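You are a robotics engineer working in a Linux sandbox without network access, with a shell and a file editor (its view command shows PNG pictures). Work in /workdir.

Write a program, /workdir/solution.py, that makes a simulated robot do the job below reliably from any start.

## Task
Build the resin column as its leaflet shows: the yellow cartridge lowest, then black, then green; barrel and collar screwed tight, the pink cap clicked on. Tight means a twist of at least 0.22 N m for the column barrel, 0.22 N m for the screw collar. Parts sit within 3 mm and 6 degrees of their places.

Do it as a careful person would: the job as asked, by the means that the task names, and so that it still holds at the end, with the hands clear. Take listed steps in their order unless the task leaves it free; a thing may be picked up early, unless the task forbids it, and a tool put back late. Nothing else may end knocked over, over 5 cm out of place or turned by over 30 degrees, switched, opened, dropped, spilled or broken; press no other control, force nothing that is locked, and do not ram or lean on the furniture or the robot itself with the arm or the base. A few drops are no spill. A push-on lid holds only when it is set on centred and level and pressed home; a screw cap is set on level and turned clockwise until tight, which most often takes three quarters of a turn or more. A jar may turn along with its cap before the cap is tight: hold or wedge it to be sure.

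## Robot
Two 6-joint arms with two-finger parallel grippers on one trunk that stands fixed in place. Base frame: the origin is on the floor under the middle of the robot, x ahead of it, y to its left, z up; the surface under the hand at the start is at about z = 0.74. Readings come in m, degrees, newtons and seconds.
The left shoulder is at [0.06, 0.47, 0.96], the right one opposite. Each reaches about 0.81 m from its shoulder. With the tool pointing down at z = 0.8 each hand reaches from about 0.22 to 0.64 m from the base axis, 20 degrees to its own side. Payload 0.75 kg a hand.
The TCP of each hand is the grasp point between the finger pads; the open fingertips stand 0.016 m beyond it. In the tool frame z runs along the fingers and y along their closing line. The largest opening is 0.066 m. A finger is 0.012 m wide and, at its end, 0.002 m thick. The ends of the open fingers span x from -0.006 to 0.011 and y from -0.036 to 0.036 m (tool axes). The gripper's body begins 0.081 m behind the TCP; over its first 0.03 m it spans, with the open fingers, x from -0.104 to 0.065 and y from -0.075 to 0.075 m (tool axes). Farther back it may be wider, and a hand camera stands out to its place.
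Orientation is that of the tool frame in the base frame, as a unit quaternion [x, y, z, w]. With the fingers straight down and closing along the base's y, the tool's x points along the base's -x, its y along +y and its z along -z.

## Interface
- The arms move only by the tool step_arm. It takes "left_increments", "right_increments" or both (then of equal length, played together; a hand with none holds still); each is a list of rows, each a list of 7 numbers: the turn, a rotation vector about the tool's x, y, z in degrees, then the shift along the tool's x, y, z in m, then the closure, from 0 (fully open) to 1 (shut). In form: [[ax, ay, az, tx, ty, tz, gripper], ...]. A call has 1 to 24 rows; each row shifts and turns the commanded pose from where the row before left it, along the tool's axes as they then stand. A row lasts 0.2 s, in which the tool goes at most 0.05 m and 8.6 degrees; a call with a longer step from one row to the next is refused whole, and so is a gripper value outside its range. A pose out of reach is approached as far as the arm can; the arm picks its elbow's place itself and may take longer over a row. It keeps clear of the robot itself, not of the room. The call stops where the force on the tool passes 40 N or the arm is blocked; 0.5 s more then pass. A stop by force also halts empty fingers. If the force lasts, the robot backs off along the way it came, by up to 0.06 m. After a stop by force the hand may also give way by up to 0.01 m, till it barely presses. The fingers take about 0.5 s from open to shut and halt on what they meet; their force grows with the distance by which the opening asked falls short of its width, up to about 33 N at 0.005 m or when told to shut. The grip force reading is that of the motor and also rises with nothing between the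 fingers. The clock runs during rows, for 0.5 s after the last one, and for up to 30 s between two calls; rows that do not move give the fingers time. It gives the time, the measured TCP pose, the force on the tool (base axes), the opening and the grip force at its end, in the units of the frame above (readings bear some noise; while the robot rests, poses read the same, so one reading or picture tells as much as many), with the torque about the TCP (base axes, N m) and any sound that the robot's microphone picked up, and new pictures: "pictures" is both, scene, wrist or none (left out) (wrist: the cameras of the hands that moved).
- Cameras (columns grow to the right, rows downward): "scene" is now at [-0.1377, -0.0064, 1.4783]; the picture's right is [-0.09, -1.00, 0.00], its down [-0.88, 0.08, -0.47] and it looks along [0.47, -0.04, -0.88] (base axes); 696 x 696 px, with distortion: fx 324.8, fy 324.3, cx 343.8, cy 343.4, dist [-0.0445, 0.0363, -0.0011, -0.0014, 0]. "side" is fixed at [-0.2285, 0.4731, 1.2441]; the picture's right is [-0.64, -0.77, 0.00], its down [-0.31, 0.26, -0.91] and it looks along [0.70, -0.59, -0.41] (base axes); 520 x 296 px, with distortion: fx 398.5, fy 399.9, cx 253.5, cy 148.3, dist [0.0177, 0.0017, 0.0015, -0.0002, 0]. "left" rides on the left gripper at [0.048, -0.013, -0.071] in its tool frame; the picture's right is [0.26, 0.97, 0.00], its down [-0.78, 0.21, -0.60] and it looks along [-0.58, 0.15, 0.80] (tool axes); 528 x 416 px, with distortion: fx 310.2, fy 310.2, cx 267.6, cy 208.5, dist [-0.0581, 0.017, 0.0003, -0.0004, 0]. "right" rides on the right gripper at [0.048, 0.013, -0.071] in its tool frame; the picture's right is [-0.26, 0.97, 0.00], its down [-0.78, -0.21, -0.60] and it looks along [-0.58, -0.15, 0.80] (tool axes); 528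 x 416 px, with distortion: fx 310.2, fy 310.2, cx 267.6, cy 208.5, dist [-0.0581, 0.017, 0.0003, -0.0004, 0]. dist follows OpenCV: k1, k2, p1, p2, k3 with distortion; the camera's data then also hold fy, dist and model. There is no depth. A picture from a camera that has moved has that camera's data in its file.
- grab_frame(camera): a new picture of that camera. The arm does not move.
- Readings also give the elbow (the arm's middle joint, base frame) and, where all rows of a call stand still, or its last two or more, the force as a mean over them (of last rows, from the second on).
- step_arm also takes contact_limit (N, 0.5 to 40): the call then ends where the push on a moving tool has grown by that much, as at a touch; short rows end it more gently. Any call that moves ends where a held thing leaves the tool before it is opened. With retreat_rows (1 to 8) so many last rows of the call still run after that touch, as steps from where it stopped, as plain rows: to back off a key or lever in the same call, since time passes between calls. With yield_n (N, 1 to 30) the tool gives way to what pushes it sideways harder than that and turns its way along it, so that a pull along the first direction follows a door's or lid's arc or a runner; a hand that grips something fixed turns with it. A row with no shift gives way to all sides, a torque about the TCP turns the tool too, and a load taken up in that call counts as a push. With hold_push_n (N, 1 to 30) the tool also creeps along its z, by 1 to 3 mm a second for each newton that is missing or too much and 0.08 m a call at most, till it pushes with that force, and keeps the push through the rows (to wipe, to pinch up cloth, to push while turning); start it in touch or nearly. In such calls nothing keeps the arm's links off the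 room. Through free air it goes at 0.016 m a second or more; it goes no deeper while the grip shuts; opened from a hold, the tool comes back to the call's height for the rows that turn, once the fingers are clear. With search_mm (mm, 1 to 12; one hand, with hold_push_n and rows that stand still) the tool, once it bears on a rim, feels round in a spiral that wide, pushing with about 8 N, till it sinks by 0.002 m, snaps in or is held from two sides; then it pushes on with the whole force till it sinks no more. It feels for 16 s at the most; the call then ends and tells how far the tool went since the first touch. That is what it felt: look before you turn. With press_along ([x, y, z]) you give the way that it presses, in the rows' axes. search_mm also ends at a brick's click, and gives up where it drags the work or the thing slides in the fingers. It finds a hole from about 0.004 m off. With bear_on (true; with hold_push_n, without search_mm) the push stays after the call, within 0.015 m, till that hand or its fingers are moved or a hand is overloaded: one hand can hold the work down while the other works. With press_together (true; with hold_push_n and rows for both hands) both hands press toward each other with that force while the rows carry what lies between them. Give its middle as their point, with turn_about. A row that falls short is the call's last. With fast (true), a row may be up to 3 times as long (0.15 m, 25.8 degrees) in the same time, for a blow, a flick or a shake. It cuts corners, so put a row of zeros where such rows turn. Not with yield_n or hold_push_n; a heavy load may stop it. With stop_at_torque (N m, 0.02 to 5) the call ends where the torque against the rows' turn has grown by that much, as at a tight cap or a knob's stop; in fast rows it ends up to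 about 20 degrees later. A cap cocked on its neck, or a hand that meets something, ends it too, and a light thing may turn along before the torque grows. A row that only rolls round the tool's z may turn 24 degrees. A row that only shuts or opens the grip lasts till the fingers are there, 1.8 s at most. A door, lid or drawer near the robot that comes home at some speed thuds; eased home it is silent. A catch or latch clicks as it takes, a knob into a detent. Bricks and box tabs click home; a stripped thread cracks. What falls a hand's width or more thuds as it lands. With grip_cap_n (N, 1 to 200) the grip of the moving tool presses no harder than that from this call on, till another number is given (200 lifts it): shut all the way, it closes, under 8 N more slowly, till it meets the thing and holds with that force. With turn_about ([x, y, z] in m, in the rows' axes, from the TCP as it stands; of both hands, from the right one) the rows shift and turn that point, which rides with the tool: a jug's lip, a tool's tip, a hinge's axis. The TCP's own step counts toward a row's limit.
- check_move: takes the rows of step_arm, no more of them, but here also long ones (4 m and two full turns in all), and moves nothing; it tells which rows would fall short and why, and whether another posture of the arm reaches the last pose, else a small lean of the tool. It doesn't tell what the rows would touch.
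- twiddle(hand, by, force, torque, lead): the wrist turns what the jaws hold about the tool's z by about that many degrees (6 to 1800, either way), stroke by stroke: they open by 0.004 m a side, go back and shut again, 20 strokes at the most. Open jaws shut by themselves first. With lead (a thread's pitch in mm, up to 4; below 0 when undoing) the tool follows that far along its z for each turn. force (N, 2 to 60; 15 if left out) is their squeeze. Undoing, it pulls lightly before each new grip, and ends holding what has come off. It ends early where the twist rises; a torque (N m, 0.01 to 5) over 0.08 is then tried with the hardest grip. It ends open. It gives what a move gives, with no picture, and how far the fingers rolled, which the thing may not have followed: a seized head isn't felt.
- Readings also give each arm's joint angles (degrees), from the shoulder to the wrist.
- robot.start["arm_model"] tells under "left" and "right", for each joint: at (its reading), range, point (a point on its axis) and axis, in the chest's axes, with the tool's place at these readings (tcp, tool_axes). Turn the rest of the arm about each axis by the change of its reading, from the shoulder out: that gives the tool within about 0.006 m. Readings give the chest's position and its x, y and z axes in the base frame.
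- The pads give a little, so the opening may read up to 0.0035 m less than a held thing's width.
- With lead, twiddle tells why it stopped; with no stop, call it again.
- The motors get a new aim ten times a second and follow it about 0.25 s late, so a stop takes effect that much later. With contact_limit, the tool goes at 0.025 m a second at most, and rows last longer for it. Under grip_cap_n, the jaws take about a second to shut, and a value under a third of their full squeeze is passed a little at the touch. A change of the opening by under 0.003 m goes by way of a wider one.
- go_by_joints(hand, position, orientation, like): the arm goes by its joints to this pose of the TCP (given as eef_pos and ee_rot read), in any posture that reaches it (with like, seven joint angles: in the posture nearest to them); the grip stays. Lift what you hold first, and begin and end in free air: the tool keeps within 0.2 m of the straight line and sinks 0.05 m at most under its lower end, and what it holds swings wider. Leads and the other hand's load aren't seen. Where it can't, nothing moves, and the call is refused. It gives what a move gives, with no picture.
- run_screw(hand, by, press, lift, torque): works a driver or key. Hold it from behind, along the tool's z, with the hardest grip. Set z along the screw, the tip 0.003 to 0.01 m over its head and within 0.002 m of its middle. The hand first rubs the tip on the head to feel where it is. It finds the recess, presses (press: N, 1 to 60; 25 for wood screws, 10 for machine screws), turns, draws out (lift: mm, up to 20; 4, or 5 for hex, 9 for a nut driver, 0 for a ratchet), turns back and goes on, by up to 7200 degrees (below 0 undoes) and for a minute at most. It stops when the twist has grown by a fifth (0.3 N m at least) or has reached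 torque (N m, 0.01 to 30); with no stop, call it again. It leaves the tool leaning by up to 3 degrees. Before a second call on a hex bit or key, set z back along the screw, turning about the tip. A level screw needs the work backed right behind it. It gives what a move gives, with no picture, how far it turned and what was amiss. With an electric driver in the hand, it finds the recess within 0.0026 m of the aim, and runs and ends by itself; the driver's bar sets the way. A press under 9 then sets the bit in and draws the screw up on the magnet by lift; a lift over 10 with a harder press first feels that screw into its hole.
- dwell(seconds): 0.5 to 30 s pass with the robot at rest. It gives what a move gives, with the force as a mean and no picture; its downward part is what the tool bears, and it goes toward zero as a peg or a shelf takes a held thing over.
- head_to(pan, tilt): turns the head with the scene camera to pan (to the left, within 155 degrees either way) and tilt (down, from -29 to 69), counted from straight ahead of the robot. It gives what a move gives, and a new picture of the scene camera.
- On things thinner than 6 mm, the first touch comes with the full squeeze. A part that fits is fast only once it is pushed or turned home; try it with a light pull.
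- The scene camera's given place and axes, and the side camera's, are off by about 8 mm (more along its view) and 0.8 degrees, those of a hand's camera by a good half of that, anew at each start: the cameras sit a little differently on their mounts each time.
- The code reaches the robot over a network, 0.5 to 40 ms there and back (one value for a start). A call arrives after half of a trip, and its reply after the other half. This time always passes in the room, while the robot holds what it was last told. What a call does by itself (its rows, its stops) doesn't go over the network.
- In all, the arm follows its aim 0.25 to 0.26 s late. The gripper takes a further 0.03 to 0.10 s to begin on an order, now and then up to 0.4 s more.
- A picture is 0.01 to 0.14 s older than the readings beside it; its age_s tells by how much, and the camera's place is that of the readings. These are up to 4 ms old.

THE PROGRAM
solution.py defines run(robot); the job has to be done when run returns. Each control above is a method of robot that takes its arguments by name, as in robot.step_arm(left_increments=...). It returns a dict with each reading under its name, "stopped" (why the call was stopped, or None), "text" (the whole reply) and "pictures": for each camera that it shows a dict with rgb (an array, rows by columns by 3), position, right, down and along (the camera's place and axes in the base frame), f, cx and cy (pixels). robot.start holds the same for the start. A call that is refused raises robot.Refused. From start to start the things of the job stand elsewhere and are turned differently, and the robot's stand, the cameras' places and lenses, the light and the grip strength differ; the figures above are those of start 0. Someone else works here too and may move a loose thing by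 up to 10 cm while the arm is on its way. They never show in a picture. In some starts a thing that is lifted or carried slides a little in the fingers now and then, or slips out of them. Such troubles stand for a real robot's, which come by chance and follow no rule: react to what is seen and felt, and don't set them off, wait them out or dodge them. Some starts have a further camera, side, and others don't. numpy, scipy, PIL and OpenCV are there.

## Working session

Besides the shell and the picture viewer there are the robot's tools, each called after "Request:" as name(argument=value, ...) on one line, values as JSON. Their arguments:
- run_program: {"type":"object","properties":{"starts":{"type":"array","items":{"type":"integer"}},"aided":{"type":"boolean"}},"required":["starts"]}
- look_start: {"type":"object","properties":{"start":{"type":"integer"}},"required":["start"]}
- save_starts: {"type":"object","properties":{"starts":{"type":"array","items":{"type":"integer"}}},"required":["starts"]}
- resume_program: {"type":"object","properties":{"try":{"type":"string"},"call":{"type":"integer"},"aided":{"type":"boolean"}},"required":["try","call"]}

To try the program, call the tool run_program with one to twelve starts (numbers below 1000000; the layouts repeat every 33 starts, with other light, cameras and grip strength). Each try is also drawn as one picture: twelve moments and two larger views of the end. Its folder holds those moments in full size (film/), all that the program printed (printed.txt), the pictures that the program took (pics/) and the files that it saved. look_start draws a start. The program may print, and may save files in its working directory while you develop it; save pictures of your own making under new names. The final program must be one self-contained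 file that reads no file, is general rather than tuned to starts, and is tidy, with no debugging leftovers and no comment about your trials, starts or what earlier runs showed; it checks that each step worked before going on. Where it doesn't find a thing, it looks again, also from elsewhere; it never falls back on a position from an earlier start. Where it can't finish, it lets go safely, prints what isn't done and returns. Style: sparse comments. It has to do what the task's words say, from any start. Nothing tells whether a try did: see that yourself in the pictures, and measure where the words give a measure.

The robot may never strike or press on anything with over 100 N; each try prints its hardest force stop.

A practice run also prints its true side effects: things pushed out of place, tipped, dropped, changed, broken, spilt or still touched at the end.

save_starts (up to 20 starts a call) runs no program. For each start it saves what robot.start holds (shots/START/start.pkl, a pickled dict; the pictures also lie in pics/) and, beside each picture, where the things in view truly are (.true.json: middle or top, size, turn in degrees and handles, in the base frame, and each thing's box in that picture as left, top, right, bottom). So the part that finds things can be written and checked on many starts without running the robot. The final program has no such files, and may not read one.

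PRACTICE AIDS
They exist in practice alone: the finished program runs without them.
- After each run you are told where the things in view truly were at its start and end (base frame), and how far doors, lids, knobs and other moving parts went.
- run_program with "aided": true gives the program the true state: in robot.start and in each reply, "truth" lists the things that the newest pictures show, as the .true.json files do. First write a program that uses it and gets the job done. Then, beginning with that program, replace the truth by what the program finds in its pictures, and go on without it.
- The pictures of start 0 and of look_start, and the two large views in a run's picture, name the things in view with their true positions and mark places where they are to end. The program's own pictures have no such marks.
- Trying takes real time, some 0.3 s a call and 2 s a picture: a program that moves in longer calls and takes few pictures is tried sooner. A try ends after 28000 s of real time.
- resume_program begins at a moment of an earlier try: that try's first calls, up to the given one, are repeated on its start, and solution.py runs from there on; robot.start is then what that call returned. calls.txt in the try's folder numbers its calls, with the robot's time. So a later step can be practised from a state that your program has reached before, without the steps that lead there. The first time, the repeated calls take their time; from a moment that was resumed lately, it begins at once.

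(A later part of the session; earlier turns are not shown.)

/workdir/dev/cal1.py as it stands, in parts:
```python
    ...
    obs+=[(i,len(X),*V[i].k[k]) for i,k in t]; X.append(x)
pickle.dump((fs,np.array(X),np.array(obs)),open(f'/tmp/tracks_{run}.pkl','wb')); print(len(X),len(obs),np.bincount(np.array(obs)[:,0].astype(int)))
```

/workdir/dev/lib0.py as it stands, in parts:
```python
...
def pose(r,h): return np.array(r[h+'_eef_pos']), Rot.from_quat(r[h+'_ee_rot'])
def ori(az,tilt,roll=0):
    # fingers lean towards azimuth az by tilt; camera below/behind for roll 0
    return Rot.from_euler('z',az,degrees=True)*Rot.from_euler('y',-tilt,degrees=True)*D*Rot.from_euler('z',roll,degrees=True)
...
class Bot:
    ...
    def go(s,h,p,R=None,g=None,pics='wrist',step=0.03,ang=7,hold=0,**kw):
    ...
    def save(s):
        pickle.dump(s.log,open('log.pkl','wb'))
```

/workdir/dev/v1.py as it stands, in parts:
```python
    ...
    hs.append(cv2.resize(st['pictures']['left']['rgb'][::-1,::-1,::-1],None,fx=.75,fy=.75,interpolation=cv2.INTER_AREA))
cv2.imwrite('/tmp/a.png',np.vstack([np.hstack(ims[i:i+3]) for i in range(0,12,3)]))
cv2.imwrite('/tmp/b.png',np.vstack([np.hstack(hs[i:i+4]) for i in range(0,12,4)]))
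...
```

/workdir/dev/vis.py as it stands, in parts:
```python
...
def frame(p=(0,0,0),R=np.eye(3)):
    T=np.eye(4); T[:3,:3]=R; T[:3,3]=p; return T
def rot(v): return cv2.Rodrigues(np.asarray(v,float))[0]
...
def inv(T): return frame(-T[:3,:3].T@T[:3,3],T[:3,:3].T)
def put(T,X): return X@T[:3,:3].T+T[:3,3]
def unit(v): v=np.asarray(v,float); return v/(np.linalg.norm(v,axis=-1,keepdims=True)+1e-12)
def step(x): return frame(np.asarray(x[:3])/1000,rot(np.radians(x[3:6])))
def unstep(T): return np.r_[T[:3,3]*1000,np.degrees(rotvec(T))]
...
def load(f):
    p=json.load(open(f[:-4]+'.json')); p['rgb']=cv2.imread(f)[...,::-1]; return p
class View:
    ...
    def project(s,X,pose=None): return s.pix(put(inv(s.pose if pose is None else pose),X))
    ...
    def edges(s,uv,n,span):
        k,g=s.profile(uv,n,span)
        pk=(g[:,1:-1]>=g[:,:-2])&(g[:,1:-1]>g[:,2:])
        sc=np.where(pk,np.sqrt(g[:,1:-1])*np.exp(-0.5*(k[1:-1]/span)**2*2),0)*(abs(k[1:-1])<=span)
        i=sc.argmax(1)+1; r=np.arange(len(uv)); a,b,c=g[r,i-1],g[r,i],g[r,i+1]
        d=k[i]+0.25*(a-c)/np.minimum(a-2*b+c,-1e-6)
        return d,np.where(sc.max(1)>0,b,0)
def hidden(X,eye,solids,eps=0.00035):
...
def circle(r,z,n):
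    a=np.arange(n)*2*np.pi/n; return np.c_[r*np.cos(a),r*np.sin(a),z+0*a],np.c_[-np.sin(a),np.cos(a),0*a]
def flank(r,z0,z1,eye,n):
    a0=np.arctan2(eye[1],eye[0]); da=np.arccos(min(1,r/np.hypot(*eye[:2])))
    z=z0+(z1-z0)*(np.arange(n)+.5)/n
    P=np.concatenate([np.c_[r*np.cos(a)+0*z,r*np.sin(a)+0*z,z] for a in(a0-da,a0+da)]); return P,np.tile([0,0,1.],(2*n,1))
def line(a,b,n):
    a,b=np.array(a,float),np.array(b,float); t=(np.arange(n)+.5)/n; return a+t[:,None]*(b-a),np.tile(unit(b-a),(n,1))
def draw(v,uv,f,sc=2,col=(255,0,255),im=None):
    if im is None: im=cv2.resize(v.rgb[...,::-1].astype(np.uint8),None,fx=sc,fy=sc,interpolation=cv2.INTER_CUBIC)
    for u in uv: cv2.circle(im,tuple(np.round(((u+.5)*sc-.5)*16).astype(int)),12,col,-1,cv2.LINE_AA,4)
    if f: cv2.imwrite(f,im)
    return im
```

```bash
cd /workdir/dev; cat > cal2.py <<'E'
from vis import *
import sys
from scipy.sparse import lil_matrix, csr_matrix
import scipy.sparse.linalg as sla, scipy.sparse as sp
run=sys.argv[1]
fs,X,obs=pickle.load(open(f'/tmp/tracks_{run}.pkl','rb'))
V=[View(load(f)) for f in fs]; n=len(V); oi=obs[:,0].astype(int); oj=obs[:,1].astype(int)
def ba(X,extra=None,G=None,iters=8,pw=1):
    ng=0 if G is None else len(G)
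    for it in range(iters):
        rows=[];N=6*n+ng+3*len(X); H=np.zeros((N,N)); g=np.zeros(N); es=[]
        for i,v in enumerate(V):
            m=oi==i; P=X[oj[m]]
            if m.sum():
                u=v.project(P); e=u-obs[m,2:]; w=1/(1+((e**2).sum(1)/(max(0.5,12/2**it if extra is None else 0))**2))/0.3**2; es+=list(np.hypot(*e.T))
                Jc=np.stack([(v.project(P,v.pose@step(np.eye(6)[k]*1e-3))-u)/1e-3 for k in range(6)],-1)
                Jx=np.stack([(v.project(P+np.eye(3)[k]*1e-6)-u)/1e-3 for k in range(3)],-1)
                for a,j in enumerate(oj[m]):
                    ix=np.r_[6*i:6*i+6,6*n+ng+3*j:6*n+ng+3*j+3]; J=np.c_[Jc[a],Jx[a]]; H[np.ix_(ix,ix)]+=w[a]*J.T@J; g[ix]+=w[a]*J.T@e[a]
            e=unstep(inv(v.read)@v.pose); w=pw/np.array([8,8,8,3,3,3.])**2; ix=np.arange(6*i,6*i+6); H[ix,ix]+=w; g[ix]+=w*e
            if extra:
                r=extra(i,v,G)
                if r:
                    J,e,w=r; ix=np.r_[6*i:6*i+6,6*n:6*n+ng]; H[np.ix_(ix,ix)]+=J.T@(w[:,None]*J); g[ix]+=J.T@(w*e)
        if ng: ix=np.arange(6*n,6*n+ng); H[ix,ix]+=1/GS**2; g[ix]+=(G-G0)/GS**2
        d=-np.linalg.solve(H+1e-5*np.eye(N),g)
        for i,v in enumerate(V): v.pose=v.pose@step(d[6*i:6*i+6])
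        X=X+d[6*n+ng:].reshape(-1,3)/1000
        if ng: G+=d[6*n:6*n+ng]
    print('sift median',np.median(es)); return X
X=ba(X,iters=10)
spec=dict(fx=(470,.01),fy=(170,.01),fz=(748,.01),H=(58,.3),Ro=(26,2),Ri=(21,2),ch=(0.5,.5),dep=(14,4),pl=(55,.3),pt=(12,3),fil=(2,1),
 cx=(530,.3),cy=(-9,.3),cz=(747.7,.3),cR=(25.3,.5),cH=(20,.3),cr=(7,2),hx=(537,.3),hy=(268,.3),hz=(748.2,.3),hR=(20,.3),hf=(12,4),hs=(6,2),hH=(34,5))
names=list(spec); G0=np.array([spec[k][0] for k in names],float); GS=np.array([spec[k][1] for k in names],float); G=G0.copy()
def model(G,eye,only=False):
    g=dict(zip(names,G/1000)); o=np.array([g['fx'],g['fy'],g['fz']]); e=eye-o; out=[]
    sol=[(g['Ri'],g['Ro']-g['ch'],g['H']-g['dep'],g['H']),(g['Ri'],g['Ro'],g['H']-g['dep'],g['H']-g['ch']),(0,g['Ro'],0,g['H']-g['dep'])]
    L=[circle(g['Ri'],g['H'],60),circle(g['Ro'],g['H']-g['ch'],60),flank(g['Ro'],g['pt']+.008,g['H']-.002,e,12),circle(g['Ro'],g['pt'],40),circle(g['Ri'],g['H']-g['dep'],30)]
    for k in range(4):
        R=rot([0,0,k*np.pi/2]); a=g['pl']-g['fil']; zz=g['pt']-g['fil']; ee=R.T@e
        d=unit([ee[0]-a,0,ee[2]-zz]); nn=np.array([d[2],0,-d[0]])
        if ee[0]>g['pl']+.002: zz=g['fil']; d=unit([ee[0]-a,0,ee[2]-zz]); nn=np.array([d[2],0,-d[0]])
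        P,T=line([a,-a+.004,zz],[a,a-.004,zz],16); L.append(((P+nn*g['fil'])@R.T,T@R.T))
    P=np.concatenate([l[0] for l in L]);T=np.concatenate([l[1] for l in L]); out.append((P+o,T,~hidden(P,e,sol),np.concatenate([[k]*len(l[0]) for k,l in enumerate(L)])))
    if not only:
      o=np.array([g['cx'],g['cy'],g['cz']]); e=eye-o
      L=[circle(g['cR'],g['cH'],40),circle(g['cr'],g['cH'],16),circle(g['cR'],0,40),flank(g['cR'],0,g['cH'],e,5)]
      P=np.concatenate([l[0] for l in L]);T=np.concatenate([l[1] for l in L]); out.append((P+o,T,~hidden(P,e,[(0,g['cR'],0,g['cH'])]),np.concatenate([[10+k]*len(l[0]) for k,l in enumerate(L)])))
      o=np.array([g['hx'],g['hy'],g['hz']]); e=eye-o
      L=[circle(g['hR'],g['hf'],40),circle(g['hs'],g['hf'],16),flank(g['hs'],g['hf'],g['hH'],e,5)]
      P=np.concatenate([l[0] for l in L]);T=np.concatenate([l[1] for l in L]); out.append((P+o,T,~hidden(P,e,[(0,g['hs'],0,g['hH'])]),np.concatenate([[20+k]*len(l[0]) for k,l in enumerate(L)])))
    return [np.concatenate([o[k] for o in out]) for k in range(4)]
w0=View(load(f'../runs/{run}/pics/002_left.png')); FM=(w0.rgb.mean(2)<90).astype(np.uint8); FM[:130]=0; FM=cv2.dilate(FM,np.ones((9,9)))>0
def samples(v,G,only=False):
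    P,T,ok,tag=model(G,v.pose[:3,3],only); Y=put(inv(v.pose),P); u=v.project(P); t=unit(v.project(P+T*1e-4)-u)
    ok&=(Y[:,2]>0.02)&(abs(Y[:,0]/Y[:,2])<1.1)&(abs(Y[:,1]/Y[:,2])<1)&(u[:,0]>4)&(u[:,0]<v.w-5)&(u[:,1]>4)&(u[:,1]<v.h-5)
    ok[ok]=~FM[u[ok,1].astype(int),u[ok,0].astype(int)]
    return u,np.c_[-t[:,1],t[:,0]],ok,tag
# rigid start: shift search of the foot in each view, then a common transform
pairs=[]
for v in V:
    u,nn,ok,tag=samples(v,G,True); ok&=tag<3
    if ok.sum()<100: continue
    g=cv2.GaussianBlur(v.rgb.mean(2),(0,0),2); gx,gy=cv2.Sobel(g,-1,1,0)/8,cv2.Sobel(g,-1,0,1)/8; S=0;R=50
    gx,gy=[cv2.copyMakeBorder(a,R,R,R,R,0) for a in(gx,gy)]
    for (x,y),m in zip(u[ok].round().astype(int),nn[ok]): S=S+np.tanh(abs(gx[y:y+2*R+1,x:x+2*R+1]*m[0]+gy[y:y+2*R+1,x:x+2*R+1]*m[1])/4)
    dy,dx=np.array(np.unravel_index(S.argmax(),S.shape))-R; pairs.append((v,v.project(np.array([.47,.17,.806]))+[dx,dy]))
r=least_squares(lambda x:np.concatenate([v.project(x)-u for v,u in pairs]),[.47,.17,.806],loss='soft_l1'); print('foot seen at',r.x,np.median(abs(r.fun)))
d=np.array([.47,.17,.806])-r.x; X+=d
for v in V: v.pose[:3,3]+=d
res={}
def extra(i,v,G):
    u,nn,ok,tag=samples(v,G,only)
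    if only: ok&=tag<3
    if ok.sum()<5: return
    u,nn=u[ok],nn[ok]; d,s=v.edges(u,nn,span); eye=v.pose[:3,3]; P=model(G,eye,only)[0][ok]
    J=[((v.project(P,v.pose@step(np.eye(6)[k]*1e-3))-u)*nn).sum(1)/1e-3 for k in range(6)]
    J+=[((v.project(model(G+np.eye(len(G))[k]*1e-3,eye,only)[0][ok])-u)*nn).sum(1)/1e-3 for k in range(len(G))]
    res[i]=(tag[ok],d,s)
    return np.array(J).T,-d,np.clip(s/12,0,1)**2/(1+(d/(span/4))**2)/0.4**2
for only,span in[(True,10),(True,5),(False,14),(False,8),(False,4),(False,2.5)]:
    X=ba(X,extra,G,5,0.05); print(dict(zip(names,np.round(G,2).tolist())))
tag,d,s=[np.concatenate([r[k] for r in res.values()]) for k in range(3)]
for t in np.unique(tag): m=(tag==t)&(s>5); print(t,m.sum(),(tag==t).sum(),'med %.2f mad %.2f'%(np.median(d[m]),np.median(abs(d[m]))))
pickle.dump([(f,v.read,v.pose) for f,v in zip(fs,V)],open(f'/tmp/poses_{run}.pkl','wb'))
ims=[]
for i in(0,3,5,7,12,20):
    u,nn,ok,tag=samples(V[i],G); ims.append(draw(V[i],u[ok],None,1.4))
cv2.imwrite('/tmp/a.png',np.vstack([np.hstack(ims[i:i+2]) for i in(0,2,4)]))
E
time python3 cal2.py 007_start2
```

```text
sift median 0.1558616957216894
foot seen at [0.464 0.168 0.81 ] 1.3785978615025698
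sift median 0.16035891849584102
{'fx': 470.0, 'fy': 170.0, 'fz': 748.0, 'H': 58.0, 'Ro': 26.34, 'Ri': 21.51, 'ch': 0.63, 'dep': 14.0, 'pl': 55.0, 'pt': 12.0, 'fil': 2.0, 'cx': 530.0, 'cy': -9.0, 'cz': 747.7, 'cR': 25.3, 'cH': 20.0, 'cr': 7.0, 'hx': 537.0, 'hy': 268.0, 'hz': 748.2, 'hR': 20.0, 'hf': 12.0, 'hs': 6.0, 'hH': 34.0}
sift median 0.1567140876053056
{'fx': 470.0, 'fy': 170.0, 'fz': 748.0, 'H': 58.0, 'Ro': 26.32, 'Ri': 21.48, 'ch': 0.55, 'dep': 14.0, 'pl': 55.0, 'pt': 12.0, 'fil': 2.0, 'cx': 530.0, 'cy': -9.0, 'cz': 747.7, 'cR': 25.3, 'cH': 20.0, 'cr': 7.0, 'hx': 537.0, 'hy': 268.0, 'hz': 748.2, 'hR': 20.0, 'hf': 12.0, 'hs': 6.0, 'hH': 34.0}
sift median 0.1767843409836658
{'fx': 470.0, 'fy': 170.0, 'fz': 748.0, 'H': 54.55, 'Ro': 25.12, 'Ri': 20.57, 'ch': 0.65, 'dep': 11.62, 'pl': 56.23, 'pt': 18.51, 'fil': 15.01, 'cx': 530.5, 'cy': -9.46, 'cz': 746.02, 'cR': 25.68, 'cH': 19.25, 'cr': 7.58, 'hx': 536.99, 'hy': 268.3, 'hz': 748.19, 'hR': 19.91, 'hf': 10.05, 'hs': 6.35, 'hH': 34.0}
sift median 0.15844855241512812
{'fx': 470.0, 'fy': 170.0, 'fz': 748.0, 'H': 55.89, 'Ro': 25.14, 'Ri': 20.54, 'ch': 0.57, 'dep': 11.91, 'pl': 55.6, 'pt': 16.43, 'fil': 8.79, 'cx': 529.78, 'cy': -9.28, 'cz': 746.97, 'cR': 25.18, 'cH': 19.6, 'cr': 7.54, 'hx': 537.34, 'hy': 268.38, 'hz': 748.19, 'hR': 19.93, 'hf': 11.09, 'hs': 6.36, 'hH': 34.0}
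sift median 0.15742440280304307
{'fx': 470.0, 'fy': 170.0, 'fz': 748.0, 'H': 57.64, 'Ro': 25.03, 'Ri': 20.44, 'ch': 0.52, 'dep': 11.94, 'pl': 55.25, 'pt': 17.14, 'fil': 6.97, 'cx': 529.45, 'cy': -9.27, 'cz': 747.95, 'cR': 25.06, 'cH': 19.64, 'cr': 7.53, 'hx': 537.28, 'hy': 267.85, 'hz': 748.21, 'hR': 19.84, 'hf': 13.09, 'hs': 6.36, 'hH': 34.0}
sift median 0.1575053573107925
{'fx': 470.0, 'fy': 170.0, 'fz': 748.0, 'H': 57.66, 'Ro': 25.03, 'Ri': 20.44, 'ch': 0.52, 'dep': 11.94, 'pl': 55.04, 'pt': 16.73, 'fil': 5.88, 'cx': 529.59, 'cy': -9.15, 'cz': 747.91, 'cR': 25.04, 'cH': 19.65, 'cr': 7.52, 'hx': 537.36, 'hy': 268.04, 'hz': 748.21, 'hR': 19.87, 'hf': 12.98, 'hs': 6.36, 'hH': 34.0}
0 1584 1584 med -0.00 mad 0.06
1 1493 1497 med -0.01 mad 0.09
2 486 486 med -0.06 mad 0.10
3 122 125 med -0.07 mad 0.27
4 428 488 med 0.01 mad 0.11
5 254 260 med -0.02 mad 0.11
6 267 281 med -0.03 mad 0.16
7 61 61 med -0.06 mad 0.15
8 179 179 med 0.04 mad 0.12
10 193 232 med -0.07 mad 0.12
11 64 70 med 0.01 mad 0.09
12 141 164 med 0.02 mad 0.10
13 60 64 med 0.11 mad 0.16
20 736 736 med 0.00 mad 0.11
21 166 167 med -0.19 mad 0.23
22 123 131 med -0.04 mad 0.18
real	0m23.843s
user	0m23.457s
sys	0m0.556s
```

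View /tmp/a.png

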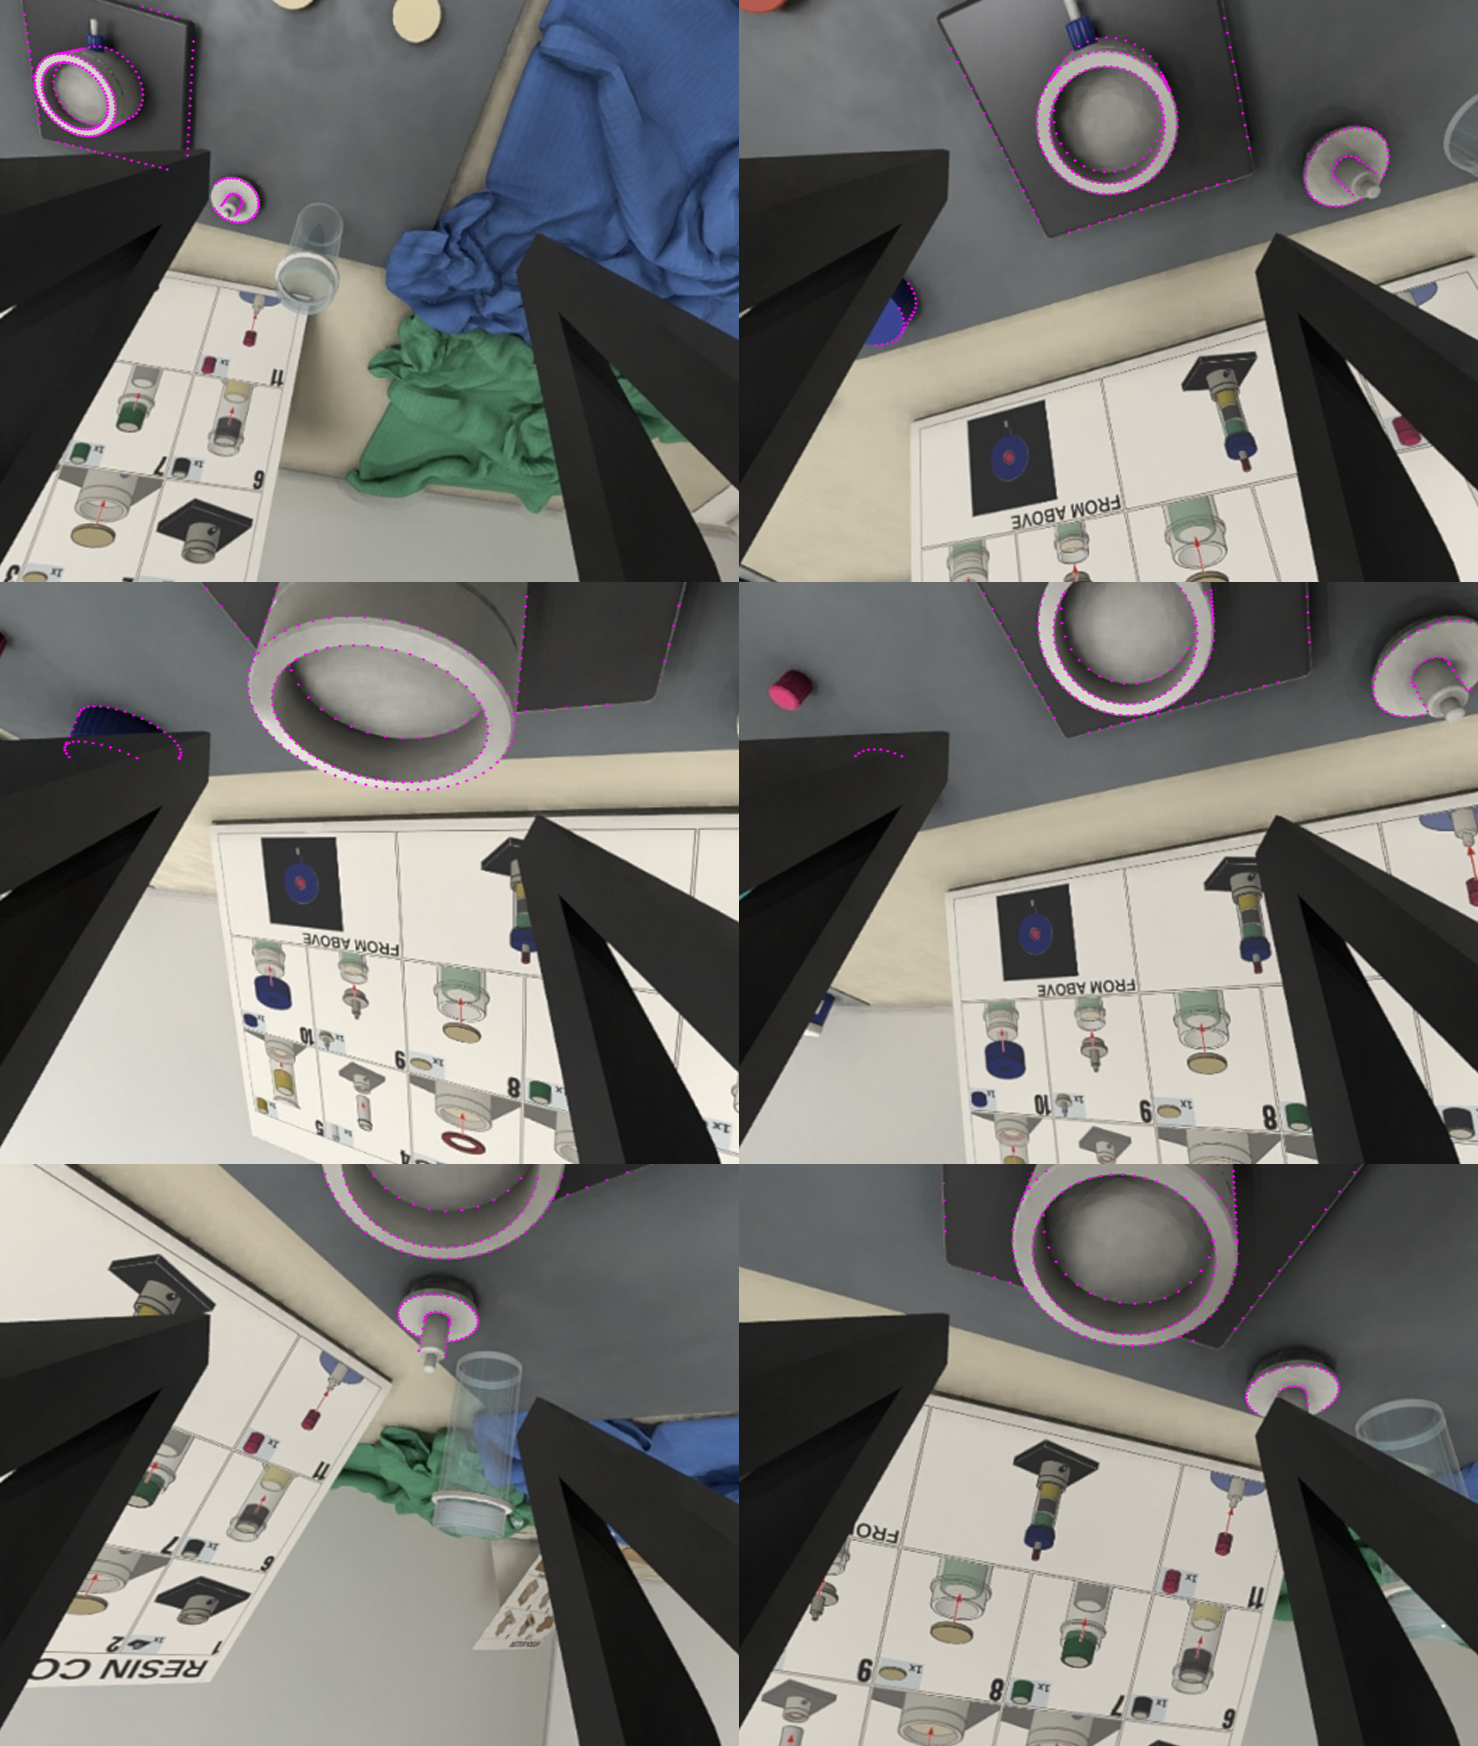

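```bash
cd /workdir/dev; sed -i 's/pt=(12,3),fil=(2,1)/pt=(16,1),fil=(2,.3)/; s/Ro=(26,2),Ri=(21,2)/Ro=(25,.1),Ri=(20.5,.1)/; s/dep=(14,4)/dep=(12,1)/; s/cr=(7,2)/cr=(7.5,1)/; s/hf=(12,4),hs=(6,2)/hf=(13,1),hs=(6.4,.5)/' cal2.py; python3 cal2.py 007_start2 | grep fx | tail -1;  python3 cal2.py 007_start35 | grep fx | tail -1; cat > cal3.py <<'E'
from vis import *; from kin import *
import sys
L=pickle.load(open('../runs/006_start2/log.pkl','rb'))
# nominal mount from many readings
Ms={'left':[],'right':[]}
for s in range(33):
    st=pickle.load(open(f'../shots/{s}/start.pkl','rb'))
    for h in Ms:
        T=frame(st[h+'_eef_pos'],Rot.from_quat(st[h+'_ee_rot']).as_matrix()); Ms[h].append(unstep(inv(T)@View(st['pictures'][h]).read))
for h in Ms: print(h,np.mean(Ms[h],0),np.std(Ms[h],0))
M=step(np.mean(Ms['left'],0))
for run in('007_start2','007_start35'):
    D=pickle.load(open(f'/tmp/poses_{run}.pkl','rb'))
    D=[d for i,d in enumerate(D) if i not in(13,14)]
    Q=[ik('left',(r@inv(M))[:3,3],(r@inv(M))[:3,:3]) for f,r,t in D]
    def res(x):
        o=[]
        for q,(f,r,t) in zip(Q,D): o.append(unstep(inv(frame(*fk('left',q+np.radians(x[:6])))@M@step(x[6:12])@inv(M))@t@inv(M)))
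        return np.array(o)
    r=least_squares(lambda x:np.r_[(res(x)*[1,1,1,4,4,4]).ravel(),x*0.05],np.zeros(12),loss='soft_l1'); print(run,r.x); e=res(r.x); print(e.std(0))
    for q,(f,rd,t),ee in zip(Q,D,e):
        T=t@inv(M@step(r.x[6:12])); qt=ik('left',T[:3,3],T[:3,:3])
        print(f[-12:-9],np.round(np.degrees(q)),'dq',np.round(np.degrees(qt-q),2),'res',np.round(ee,1))
E
python3 cal3.py
```

```text
{'fx': 470.0, 'fy': 170.0, 'fz': 748.0, 'H': 57.71, 'Ro': 25.04, 'Ri': 20.46, 'ch': 0.52, 'dep': 11.95, 'pl': 54.65, 'pt': 15.63, 'fil': 3.26, 'cx': 529.6, 'cy': -9.09, 'cz': 747.96, 'cR': 25.04, 'cH': 19.67, 'cr': 7.52, 'hx': 537.46, 'hy': 268.22, 'hz': 748.2, 'hR': 19.89, 'hf': 12.96, 'hs': 6.37, 'hH': 34.0}
{'fx': 470.0, 'fy': 170.0, 'fz': 748.0, 'H': 57.78, 'Ro': 25.07, 'Ri': 20.35, 'ch': 0.42, 'dep': 11.8, 'pl': 54.66, 'pt': 16.37, 'fil': 4.61, 'cx': 529.89, 'cy': -8.98, 'cz': 747.94, 'cR': 24.99, 'cH': 19.37, 'cr': 7.01, 'hx': 537.43, 'hy': 268.29, 'hz': 748.2, 'hR': 20.03, 'hf': 12.99, 'hs': 6.33, 'hH': 34.0}
left [ 47.878 -12.763 -70.782 -31.149 -23.95   72.407] [0.671 0.258 1.031 0.058 0.071 0.085]
right [ 48.308  12.821 -71.501 -25.678 -33.37  100.808] [0.653 0.636 0.445 0.069 0.079 0.068]
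007_start2 [ 0.332  0.078 -0.06  -0.466  0.223 -0.23   0.597  0.714 10.103  0.005  0.086 -0.852]
[0.196 0.386 0.444 0.11  0.071 0.059]
000 [-19.  13.  81.   0.  87. -19.] dq [ 0.58  0.14 -0.35 -0.48  0.58  0.14] res [-0.5  1.4 -1.1 -0.   0.1  0.1]
009 [-37.  26. 101.   3.  13.  -3.] dq [ 0.35 -0.09  0.17 -0.54  0.14  0.03] res [ 0.6  0.1 -0.7  0.  -0.   0.2]
010 [-36.  32.  80.   0.  48.  -0.] dq [ 0.28  0.01  0.1  -0.4  -0.02 -0.3 ] res [ 0.  -0.2  0.1 -0.  -0.1  0. ]
011 [-36.  45.  60.   0.  75.  -0.] dq [ 0.25  0.03 -0.03 -0.3   0.15 -0.27] res [-0.2 -0.1 -0.3 -0.2 -0.1  0.1]
012 [-36.  39.  84.   1.  38.  -1.] dq [ 0.28  0.17 -0.26 -0.4   0.49 -0.31] res [-0.1 -0.3  0.  -0.   0.2  0. ]
014 [-36.  36. 101.   8.   4.  -8.] dq [ 0.28  0.13 -0.06 -1.16  0.13  0.37] res [ 0.  -0.7  0.3  0.1 -0.  -0. ]
015 [-36.  36. 102.  -5.   4.   7.] dq [ 0.27  0.11 -0.02 -1.42  0.09  0.62] res [ 0.1 -0.8  0.2  0.1 -0.1 -0. ]
016 [-36.  34.  83.  -0.  43.   1.] dq [ 0.31  0.06  0.05 -0.44  0.06 -0.3 ] res [ 0.1 -0.1  0.2 -0.  -0.1 -0. ]
017 [-27.  35.  90. -43.  36.  76.] dq [ 0.31  0.05  0.01 -0.5   0.15 -0.17] res [ 0.1 -0.2  0.1 -0.  -0.   0. ]
019 [-36.  46.  61.   0.  72.   1.] dq [ 0.27  0.09 -0.06 -0.36  0.15 -0.28] res [-0.3 -0.2  0.1 -0.1 -0.1  0.1]
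020 [-36.  46.  60.   0.  75. -74.] dq [ 0.34  0.18 -0.26 -0.48  0.45 -0.14] res [-0.1 -0.  -0.1 -0.1  0.   0.1]
021 [-44.  46.  66.  22.  68. -90.] dq [ 0.36  0.11 -0.12 -0.57  0.26 -0.15] res [ 0.1 -0.1  0.1 -0.   0.1  0. ]
023 [ -51.   48.   71.   44.   67. -109.] dq [ 0.4   0.01 -0.05 -0.59  0.12 -0.21] res [-0.3 -0.1 -0.   0.1  0.1 -0.1]
026 [-40.  40.  73.  13.  57.  12.] dq [ 0.31 -0.02  0.12 -0.36  0.07 -0.34] res [ 0.2 -0.  -0.1 -0.1 -0.1 -0. ]
028 [ -40.   40.   73.   13.   57. -108.] dq [ 0.42  0.09 -0.07 -0.65  0.23 -0.  ] res [-0.2  0.1  0.3 -0.1  0.1  0. ]
029 [-36.  46.  60.   0.  74.  61.] dq [ 0.51  0.39 -0.96 -0.75  1.23 -0.03] res [ 0.2  0.7 -1.8  0.5 -0.  -0. ]
033 [-43.  41.  83.  27.  42. -63.] dq [ 0.35  0.06 -0.02 -0.46  0.17 -0.24] res [-0.   0.1  0.   0.  -0.  -0. ]
036 [-43.  39.  84.  27.  42. -64.] dq [ 0.34  0.09 -0.05 -0.48  0.2  -0.23] res [ 0.   0.1  0.1  0.   0.  -0. ]
038 [-43.  39.  84.  27.  42. -63.] dq [ 0.36  0.06 -0.01 -0.47  0.16 -0.24] res [-0.   0.2  0.1  0.  -0.  -0. ]
040 [-43.  41.  84.  27.  42. -64.] dq [ 0.32  0.08 -0.09 -0.48  0.24 -0.25] res [-0.  -0.2 -0.1  0.  -0.  -0. ]
043 [-43.  39.  84.  27.  42. -63.] dq [ 0.35  0.06 -0.04 -0.51  0.2  -0.18] res [-0.1  0.1 -0.1  0.   0.  -0. ]
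045 [-43.  41.  84.  27.  42. -64.] dq [ 0.35  0.09 -0.05 -0.47  0.21 -0.26] res [-0.   0.1  0.1 -0.   0.  -0. ]
047 [-43.  39.  84.  27.  42. -63.] dq [ 0.36  0.08 -0.02 -0.44  0.16 -0.27] res [-0.1  0.2  0.2  0.  -0.  -0. ]
050 [-43.  41.  83.  28.  42. -64.] dq [ 0.34  0.08  0.01 -0.46  0.13 -0.3 ] res [ 0.3  0.1  0.2  0.   0.  -0. ]
052 [-43.  41.  83.  27.  42. -63.] dq [ 0.34  0.09 -0.03 -0.44  0.17 -0.27] res [ 0.   0.1  0.2  0.  -0.  -0. ]
055 [-43.  40.  84.  27.  42. -63.] dq [ 0.36  0.08 -0.01 -0.43  0.15 -0.28] res [ 0.   0.2  0.2  0.  -0.  -0. ]
057 [-43.  40.  84.  27.  42. -63.] dq [ 0.36  0.1  -0.05 -0.49  0.18 -0.22] res [-0.   0.1  0.2  0.   0.  -0. ]
059 [-43.  40.  84.  27.  42. -63.] dq [ 0.34  0.08 -0.01 -0.44  0.16 -0.29] res [ 0.2  0.1  0.2  0.  -0.  -0. ]
007_start35 [ 0.316  0.023 -0.048 -0.389  0.182  0.528  2.686 -4.744  5.949  0.41   1.085 -1.412]
[1.503 0.416 0.853 0.214 1.112 0.163]
000 [-22.  -3.  94.   0.  91. -22.] dq [ 0.28 -0.39  0.38 -0.38 -0.04  0.38] res [ 1.4  0.4  0.3  0.1 -0.2 -0.1]
009 [-36.  27. 100.   0.  14.  -0.] dq [ 0.22 -0.12  0.24  0.76  0.12 -0.55] res [ 1.4  0.2 -0.5 -0.2  0.1  0.1]
010 [-36.  32.  81.   0.  48.  -0.] dq [ 0.29 -0.23  0.67 -0.38 -0.98  0.52] res [-0.  -0.2  0.8  0.  -0.7  0. ]
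011 [-36.  45.  60.   0.  75.  -0.] dq [ 0.28 -0.38  0.53 -0.3  -0.58  0.55] res [-0.4 -0.  -0.6 -0.1 -0.6  0.1]
012 [-36.  39.  84.  -0.  38.  -0.] dq [ 0.32  0.38 -1.25 -0.37  2.06  0.56] res [-0.8 -0.  -1.2 -0.   1.   0. ]
014 [-36.  36. 101.   3.   4.  -3.] dq [ 0.35  0.08 -0.44 -1.92  1.11  1.96] res [ 0.4 -0.1  0.1  0.1  0.6 -0.1]
015 [-36.  36. 102.  -7.   4.   8.] dq [ 0.29  0.09 -0.07  0.33  0.18 -0.34] res [ 0.4 -0.   0.4 -0.   0.1 -0.1]
016 [-36.  34.  83.  -0.  43.   1.] dq [ 0.31  0.02  0.66 -0.73 -1.06  0.76] res [ 0.8 -0.8  2.5  0.2 -0.5 -0. ]
017 [-27.  35.  90. -43.  36.  76.] dq [ 0.18 -0.08 -0.05  0.24  0.18  0.01] res [ 0.1 -0.6 -0.3 -0.1  0.3  0.1]
018 [-36.  46.  61.   0.  72.   1.] dq [ 0.32 -0.08  0.22 -0.51 -0.2   0.63] res [-0.2 -0.4  0.4  0.1 -0.2  0.1]
020 [-36.  46.  60.   0.  74. -74.] dq [ 0.27  0.17 -0.38 -0.25  0.43  0.89] res [-0.3 -0.5 -0.3 -0.1 -0.1  0.4]
021 [-44.  46.  66.  21.  68. -90.] dq [ 0.49  0.09 -0.37 -1.02  0.5   0.88] res [ 0.2  0.  -0.4 -0.2  0.6 -0.1]
022 [ -51.   48.   71.   44.   67. -109.] dq [ 0.56  0.05 -0.48 -1.43  0.21  0.98] res [ 0.5 -0.5 -0.1 -0.2  0.9 -0.4]
026 [-41.  40.  73.  12.  58.  12.] dq [ 0.32  0.02 -0.05 -0.33  0.15  0.24] res [-0.   0.3 -0.  -0.1 -0.  -0.3]
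028 [ -40.   40.   73.   12.   57. -108.] dq [ 0.3   0.16 -0.27 -0.3   0.38  0.83] res [-0.1 -0.3  0.1 -0.1 -0.1  0.4]
029 [-36.  46.  60.   0.  75.  61.] dq [-2.05  4.13 -7.74  3.88  7.71 -2.86] res [-7.6  1.5 -3.2  1.   5.7 -0.3]
033 [-43.  41.  83.  26.  42. -63.] dq [ 0.34  0.01  0.02 -0.36  0.12  0.55] res [ 0.1  0.3  0.2  0.  -0.   0. ]
036 [-43.  39.  84.  27.  42. -63.] dq [ 0.34  0.05 -0.03 -0.34  0.13  0.5 ] res [-0.1  0.2  0.3 -0.  -0.   0. ]
038 [-43.  39.  84.  27.  42. -63.] dq [ 0.33  0.02 -0.03 -0.33  0.13  0.51] res [-0.2  0.1  0.1  0.  -0.   0. ]
040 [-43.  41.  83.  27.  42. -63.] dq [ 0.34  0.01 -0.05 -0.41  0.15  0.57] res [-0.2  0.  -0.   0.  -0.   0. ]
043 [-43.  39.  83.  26.  42. -63.] dq [ 0.33  0.    0.05 -0.31  0.08  0.5 ] res [ 0.1  0.3  0.2  0.  -0.   0. ]
045 [-43.  41.  84.  27.  42. -63.] dq [ 0.34 -0.    0.02 -0.38  0.11  0.55] res [ 0.1  0.2  0.1  0.  -0.   0. ]
047 [-43.  39.  84.  26.  42. -62.] dq [ 0.34 -0.01 -0.01 -0.37  0.15  0.54] res [-0.2  0.2 -0.1  0.  -0.   0. ]
050 [-43.  41.  83.  27.  42. -63.] dq [ 0.35  0.05 -0.08 -0.38  0.17  0.56] res [-0.3  0.1  0.1  0.  -0.   0. ]
052 [-43.  41.  83.  27.  42. -63.] dq [ 0.33  0.01 -0.02 -0.36  0.13  0.53] res [-0.1  0.1  0.   0.  -0.   0. ]
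055 [-43.  40.  84.  26.  42. -62.] dq [ 0.33  0.02 -0.04 -0.41  0.12  0.57] res [-0.1 -0.1  0.   0.1 -0.   0. ]
057 [-43.  40.  84.  26.  42. -62.] dq [ 0.32  0.02 -0.01 -0.39  0.11  0.54] res [ 0.  -0.   0.1  0.  -0.   0. ]
059 [-43.  40.  84.  26.  42. -63.] dq [ 0.35 -0.01 -0.01 -0.35  0.13  0.55] res [-0.3  0.2 -0.   0.  -0.   0. ]
```

```bash
cd /workdir/dev; cat > t1.py <<'E'
from vis import *
for s in range(33):
  st=pickle.load(open(f'../shots/{s}/start.pkl','rb')); o='%2d'%s
  for cam in ['left','right']:
    v=View(st['pictures'][cam]); T=json.load(open(f'../shots/{s}/pics/000_{cam}.true.json'))['things']; e=[]
    for t in T:
        if 'box' in t and t.get('size',[1])[0]<0.06 and min(t['box'][:2])>0 and t['box'][2]<v.w-1 and t['box'][3]<v.h-1:
            e.append((np.array(t['box'][:2])+t['box'][2:])/2-v.project(np.array(t['centre'])))
    o+=' %s n=%d %s'%(cam,len(e),np.round(np.median(e,0)) if e else '')
  print(o)
E
python3 t1.py; cmp ../shots/2/pics/000_left.png ../runs/007_start2/pics/000_left.png; cat ../shots/2/pics/000_left.json;echo; cat ../runs/007_start2/pics/000_left.json
```

```text
 0 left n=3 [11. -6.] right n=4 [ 19. -17.]
 1 left n=6 [-11.  -8.] right n=4 [ 5. -8.]
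 2 left n=2 [-4. -2.] right n=3 [ 1. -0.]
 3 left n=5 [-21. -15.] right n=3 [-12.  -3.]
 4 left n=4 [-2. 12.] right n=0 
 5 left n=4 [9. 0.] right n=2 [  9. -19.]
 6 left n=9 [-6. -2.] right n=3 [  5. -11.]
 7 left n=8 [14.  7.] right n=3 [14.  3.]
 8 left n=7 [-13.  -2.] right n=6 [ 3. -6.]
 9 left n=2 [-24. -20.] right n=3 [10. 13.]
10 left n=2 [-18. -18.] right n=5 [-1. -3.]
11 left n=8 [ 1. -6.] right n=6 [-10.  21.]
12 left n=3 [26. -3.] right n=5 [-3.  7.]
13 left n=7 [-3. 14.] right n=7 [ 7. -2.]
14 left n=4 [-13. -10.] right n=5 [-1.  4.]
15 left n=8 [-9. 10.] right n=5 [6. 4.]
16 left n=4 [-3.  4.] right n=7 [-12.  -7.]
17 left n=5 [ 9. 11.] right n=5 [10.  9.]
18 left n=2 [1. 4.] right n=5 [ 4. 17.]
19 left n=4 [18. -5.] right n=3 [13. -4.]
20 left n=8 [-9. 10.] right n=1 [-16.  -6.]
21 left n=6 [-20.  14.] right n=7 [ 3. 15.]
22 left n=7 [-16.  -2.] right n=6 [13. -5.]
23 left n=1 [16.  6.] right n=5 [ 23. -12.]
24 left n=5 [-16. -14.] right n=4 [ 11. -16.]
25 left n=4 [-10.   4.] right n=6 [-1. -3.]
26 left n=6 [  7. -10.] right n=4 [ -3. -15.]
27 left n=3 [-16. -13.] right n=6 [-5.  9.]
28 left n=4 [-19.  -8.] right n=7 [ 3. 10.]
29 left n=8 [20. 13.] right n=5 [-8. -5.]
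30 left n=4 [-12. -18.] right n=3 [ 12. -26.]
31 left n=4 [-22.  12.] right n=6 [-10.  -4.]
32 left n=7 [-2. -9.] right n=7 [ 4. -2.]
{"position": [0.3581, 0.3358, 1.1062], "right": [-0.2566, 0.9664, 0.0127], "down": [0.7849, 0.2007, 0.5862], "along": [0.564, 0.1603, -0.81], "f": 310.2, "cx": 267.6, "cy": 208.5, "fy": 310.2, "dist": [-0.0581, 0.017, 0.0003, -0.0004, 0], "model": "radial", "age_s": 0.041}
{"position": [0.3581, 0.3358, 1.1062], "right": [-0.2566, 0.9664, 0.0127], "down": [0.7849, 0.2007, 0.5862], "along": [0.564, 0.1603, -0.81], "f": 310.2, "cx": 267.6, "cy": 208.5, "fy": 310.2, "dist": [-0.0581, 0.017, 0.0003, -0.0004, 0], "model": "radial", "age_s": 0.041}
```

```bash
cd /workdir; cat > dev/e4.py <<'E'
import time
def run(robot):
    b=Bot(robot); t0=time.time()
    b.go('right',[0.3,-0.3,1.05],D,pics='both')
    F=np.array(b.T['column foot']['centre'])*[1,1,0]
    b.go('left',[0.45,0.3,1.12],ori(0,60),g=0,hold=3)
    for az,t,ro,z in [(-36,30,0,.9),(-36,20,0,.92),(-36,0,0,.9),(-36,20,0,.87),(-36,35,0,.87),(-75,30,0,.87),(-75,15,0,.89),(-110,20,0,.88),(-75,0,0,.88),(0,0,0,.89),(0,20,0,.88),(0,35,0,.86),(35,25,0,.86),(50,0,0,.88),(-36,15,60,.89),(-36,15,-60,.89)]:
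        b.go('left',F+[0,0,z],ori(az,t,ro))
    R=ori(-36,25); p=F+[0,0,0.87]; e=Rot.from_euler('z',-36,degrees=True).as_matrix()
    b.go('left',F+[0,0,0.9],R,pics='none')
    for ax in range(3):
        for s in (1,-1):
            b.go('left',p+e[:,ax]*0.02*s,R,pics='none'); b.go('left',p,R,hold=2)
    for ax in range(3):
        for s in (1,-1):
            b.go('left',p,R*Rot.from_rotvec(np.eye(3)[ax]*0.15*s),pics='none'); b.go('left',p,R,hold=2)
    for dx,dy,z,az,t in[(-.1,.1,.92,-30,10),(-.18,.0,.9,-20,10),(-.15,-.15,.9,0,10),(-.1,.2,.95,-30,20),(.02,.2,.93,-60,10),(-.02,-.1,.88,0,20)]:
        b.go('left',F+[dx,dy,z],ori(az,t),hold=1)
    print('T',time.time()-t0,b.r['clock'])
    b.save()
E
cat dev/lib0.py dev/e4.py > solution.py
```

```text
(no output)
```

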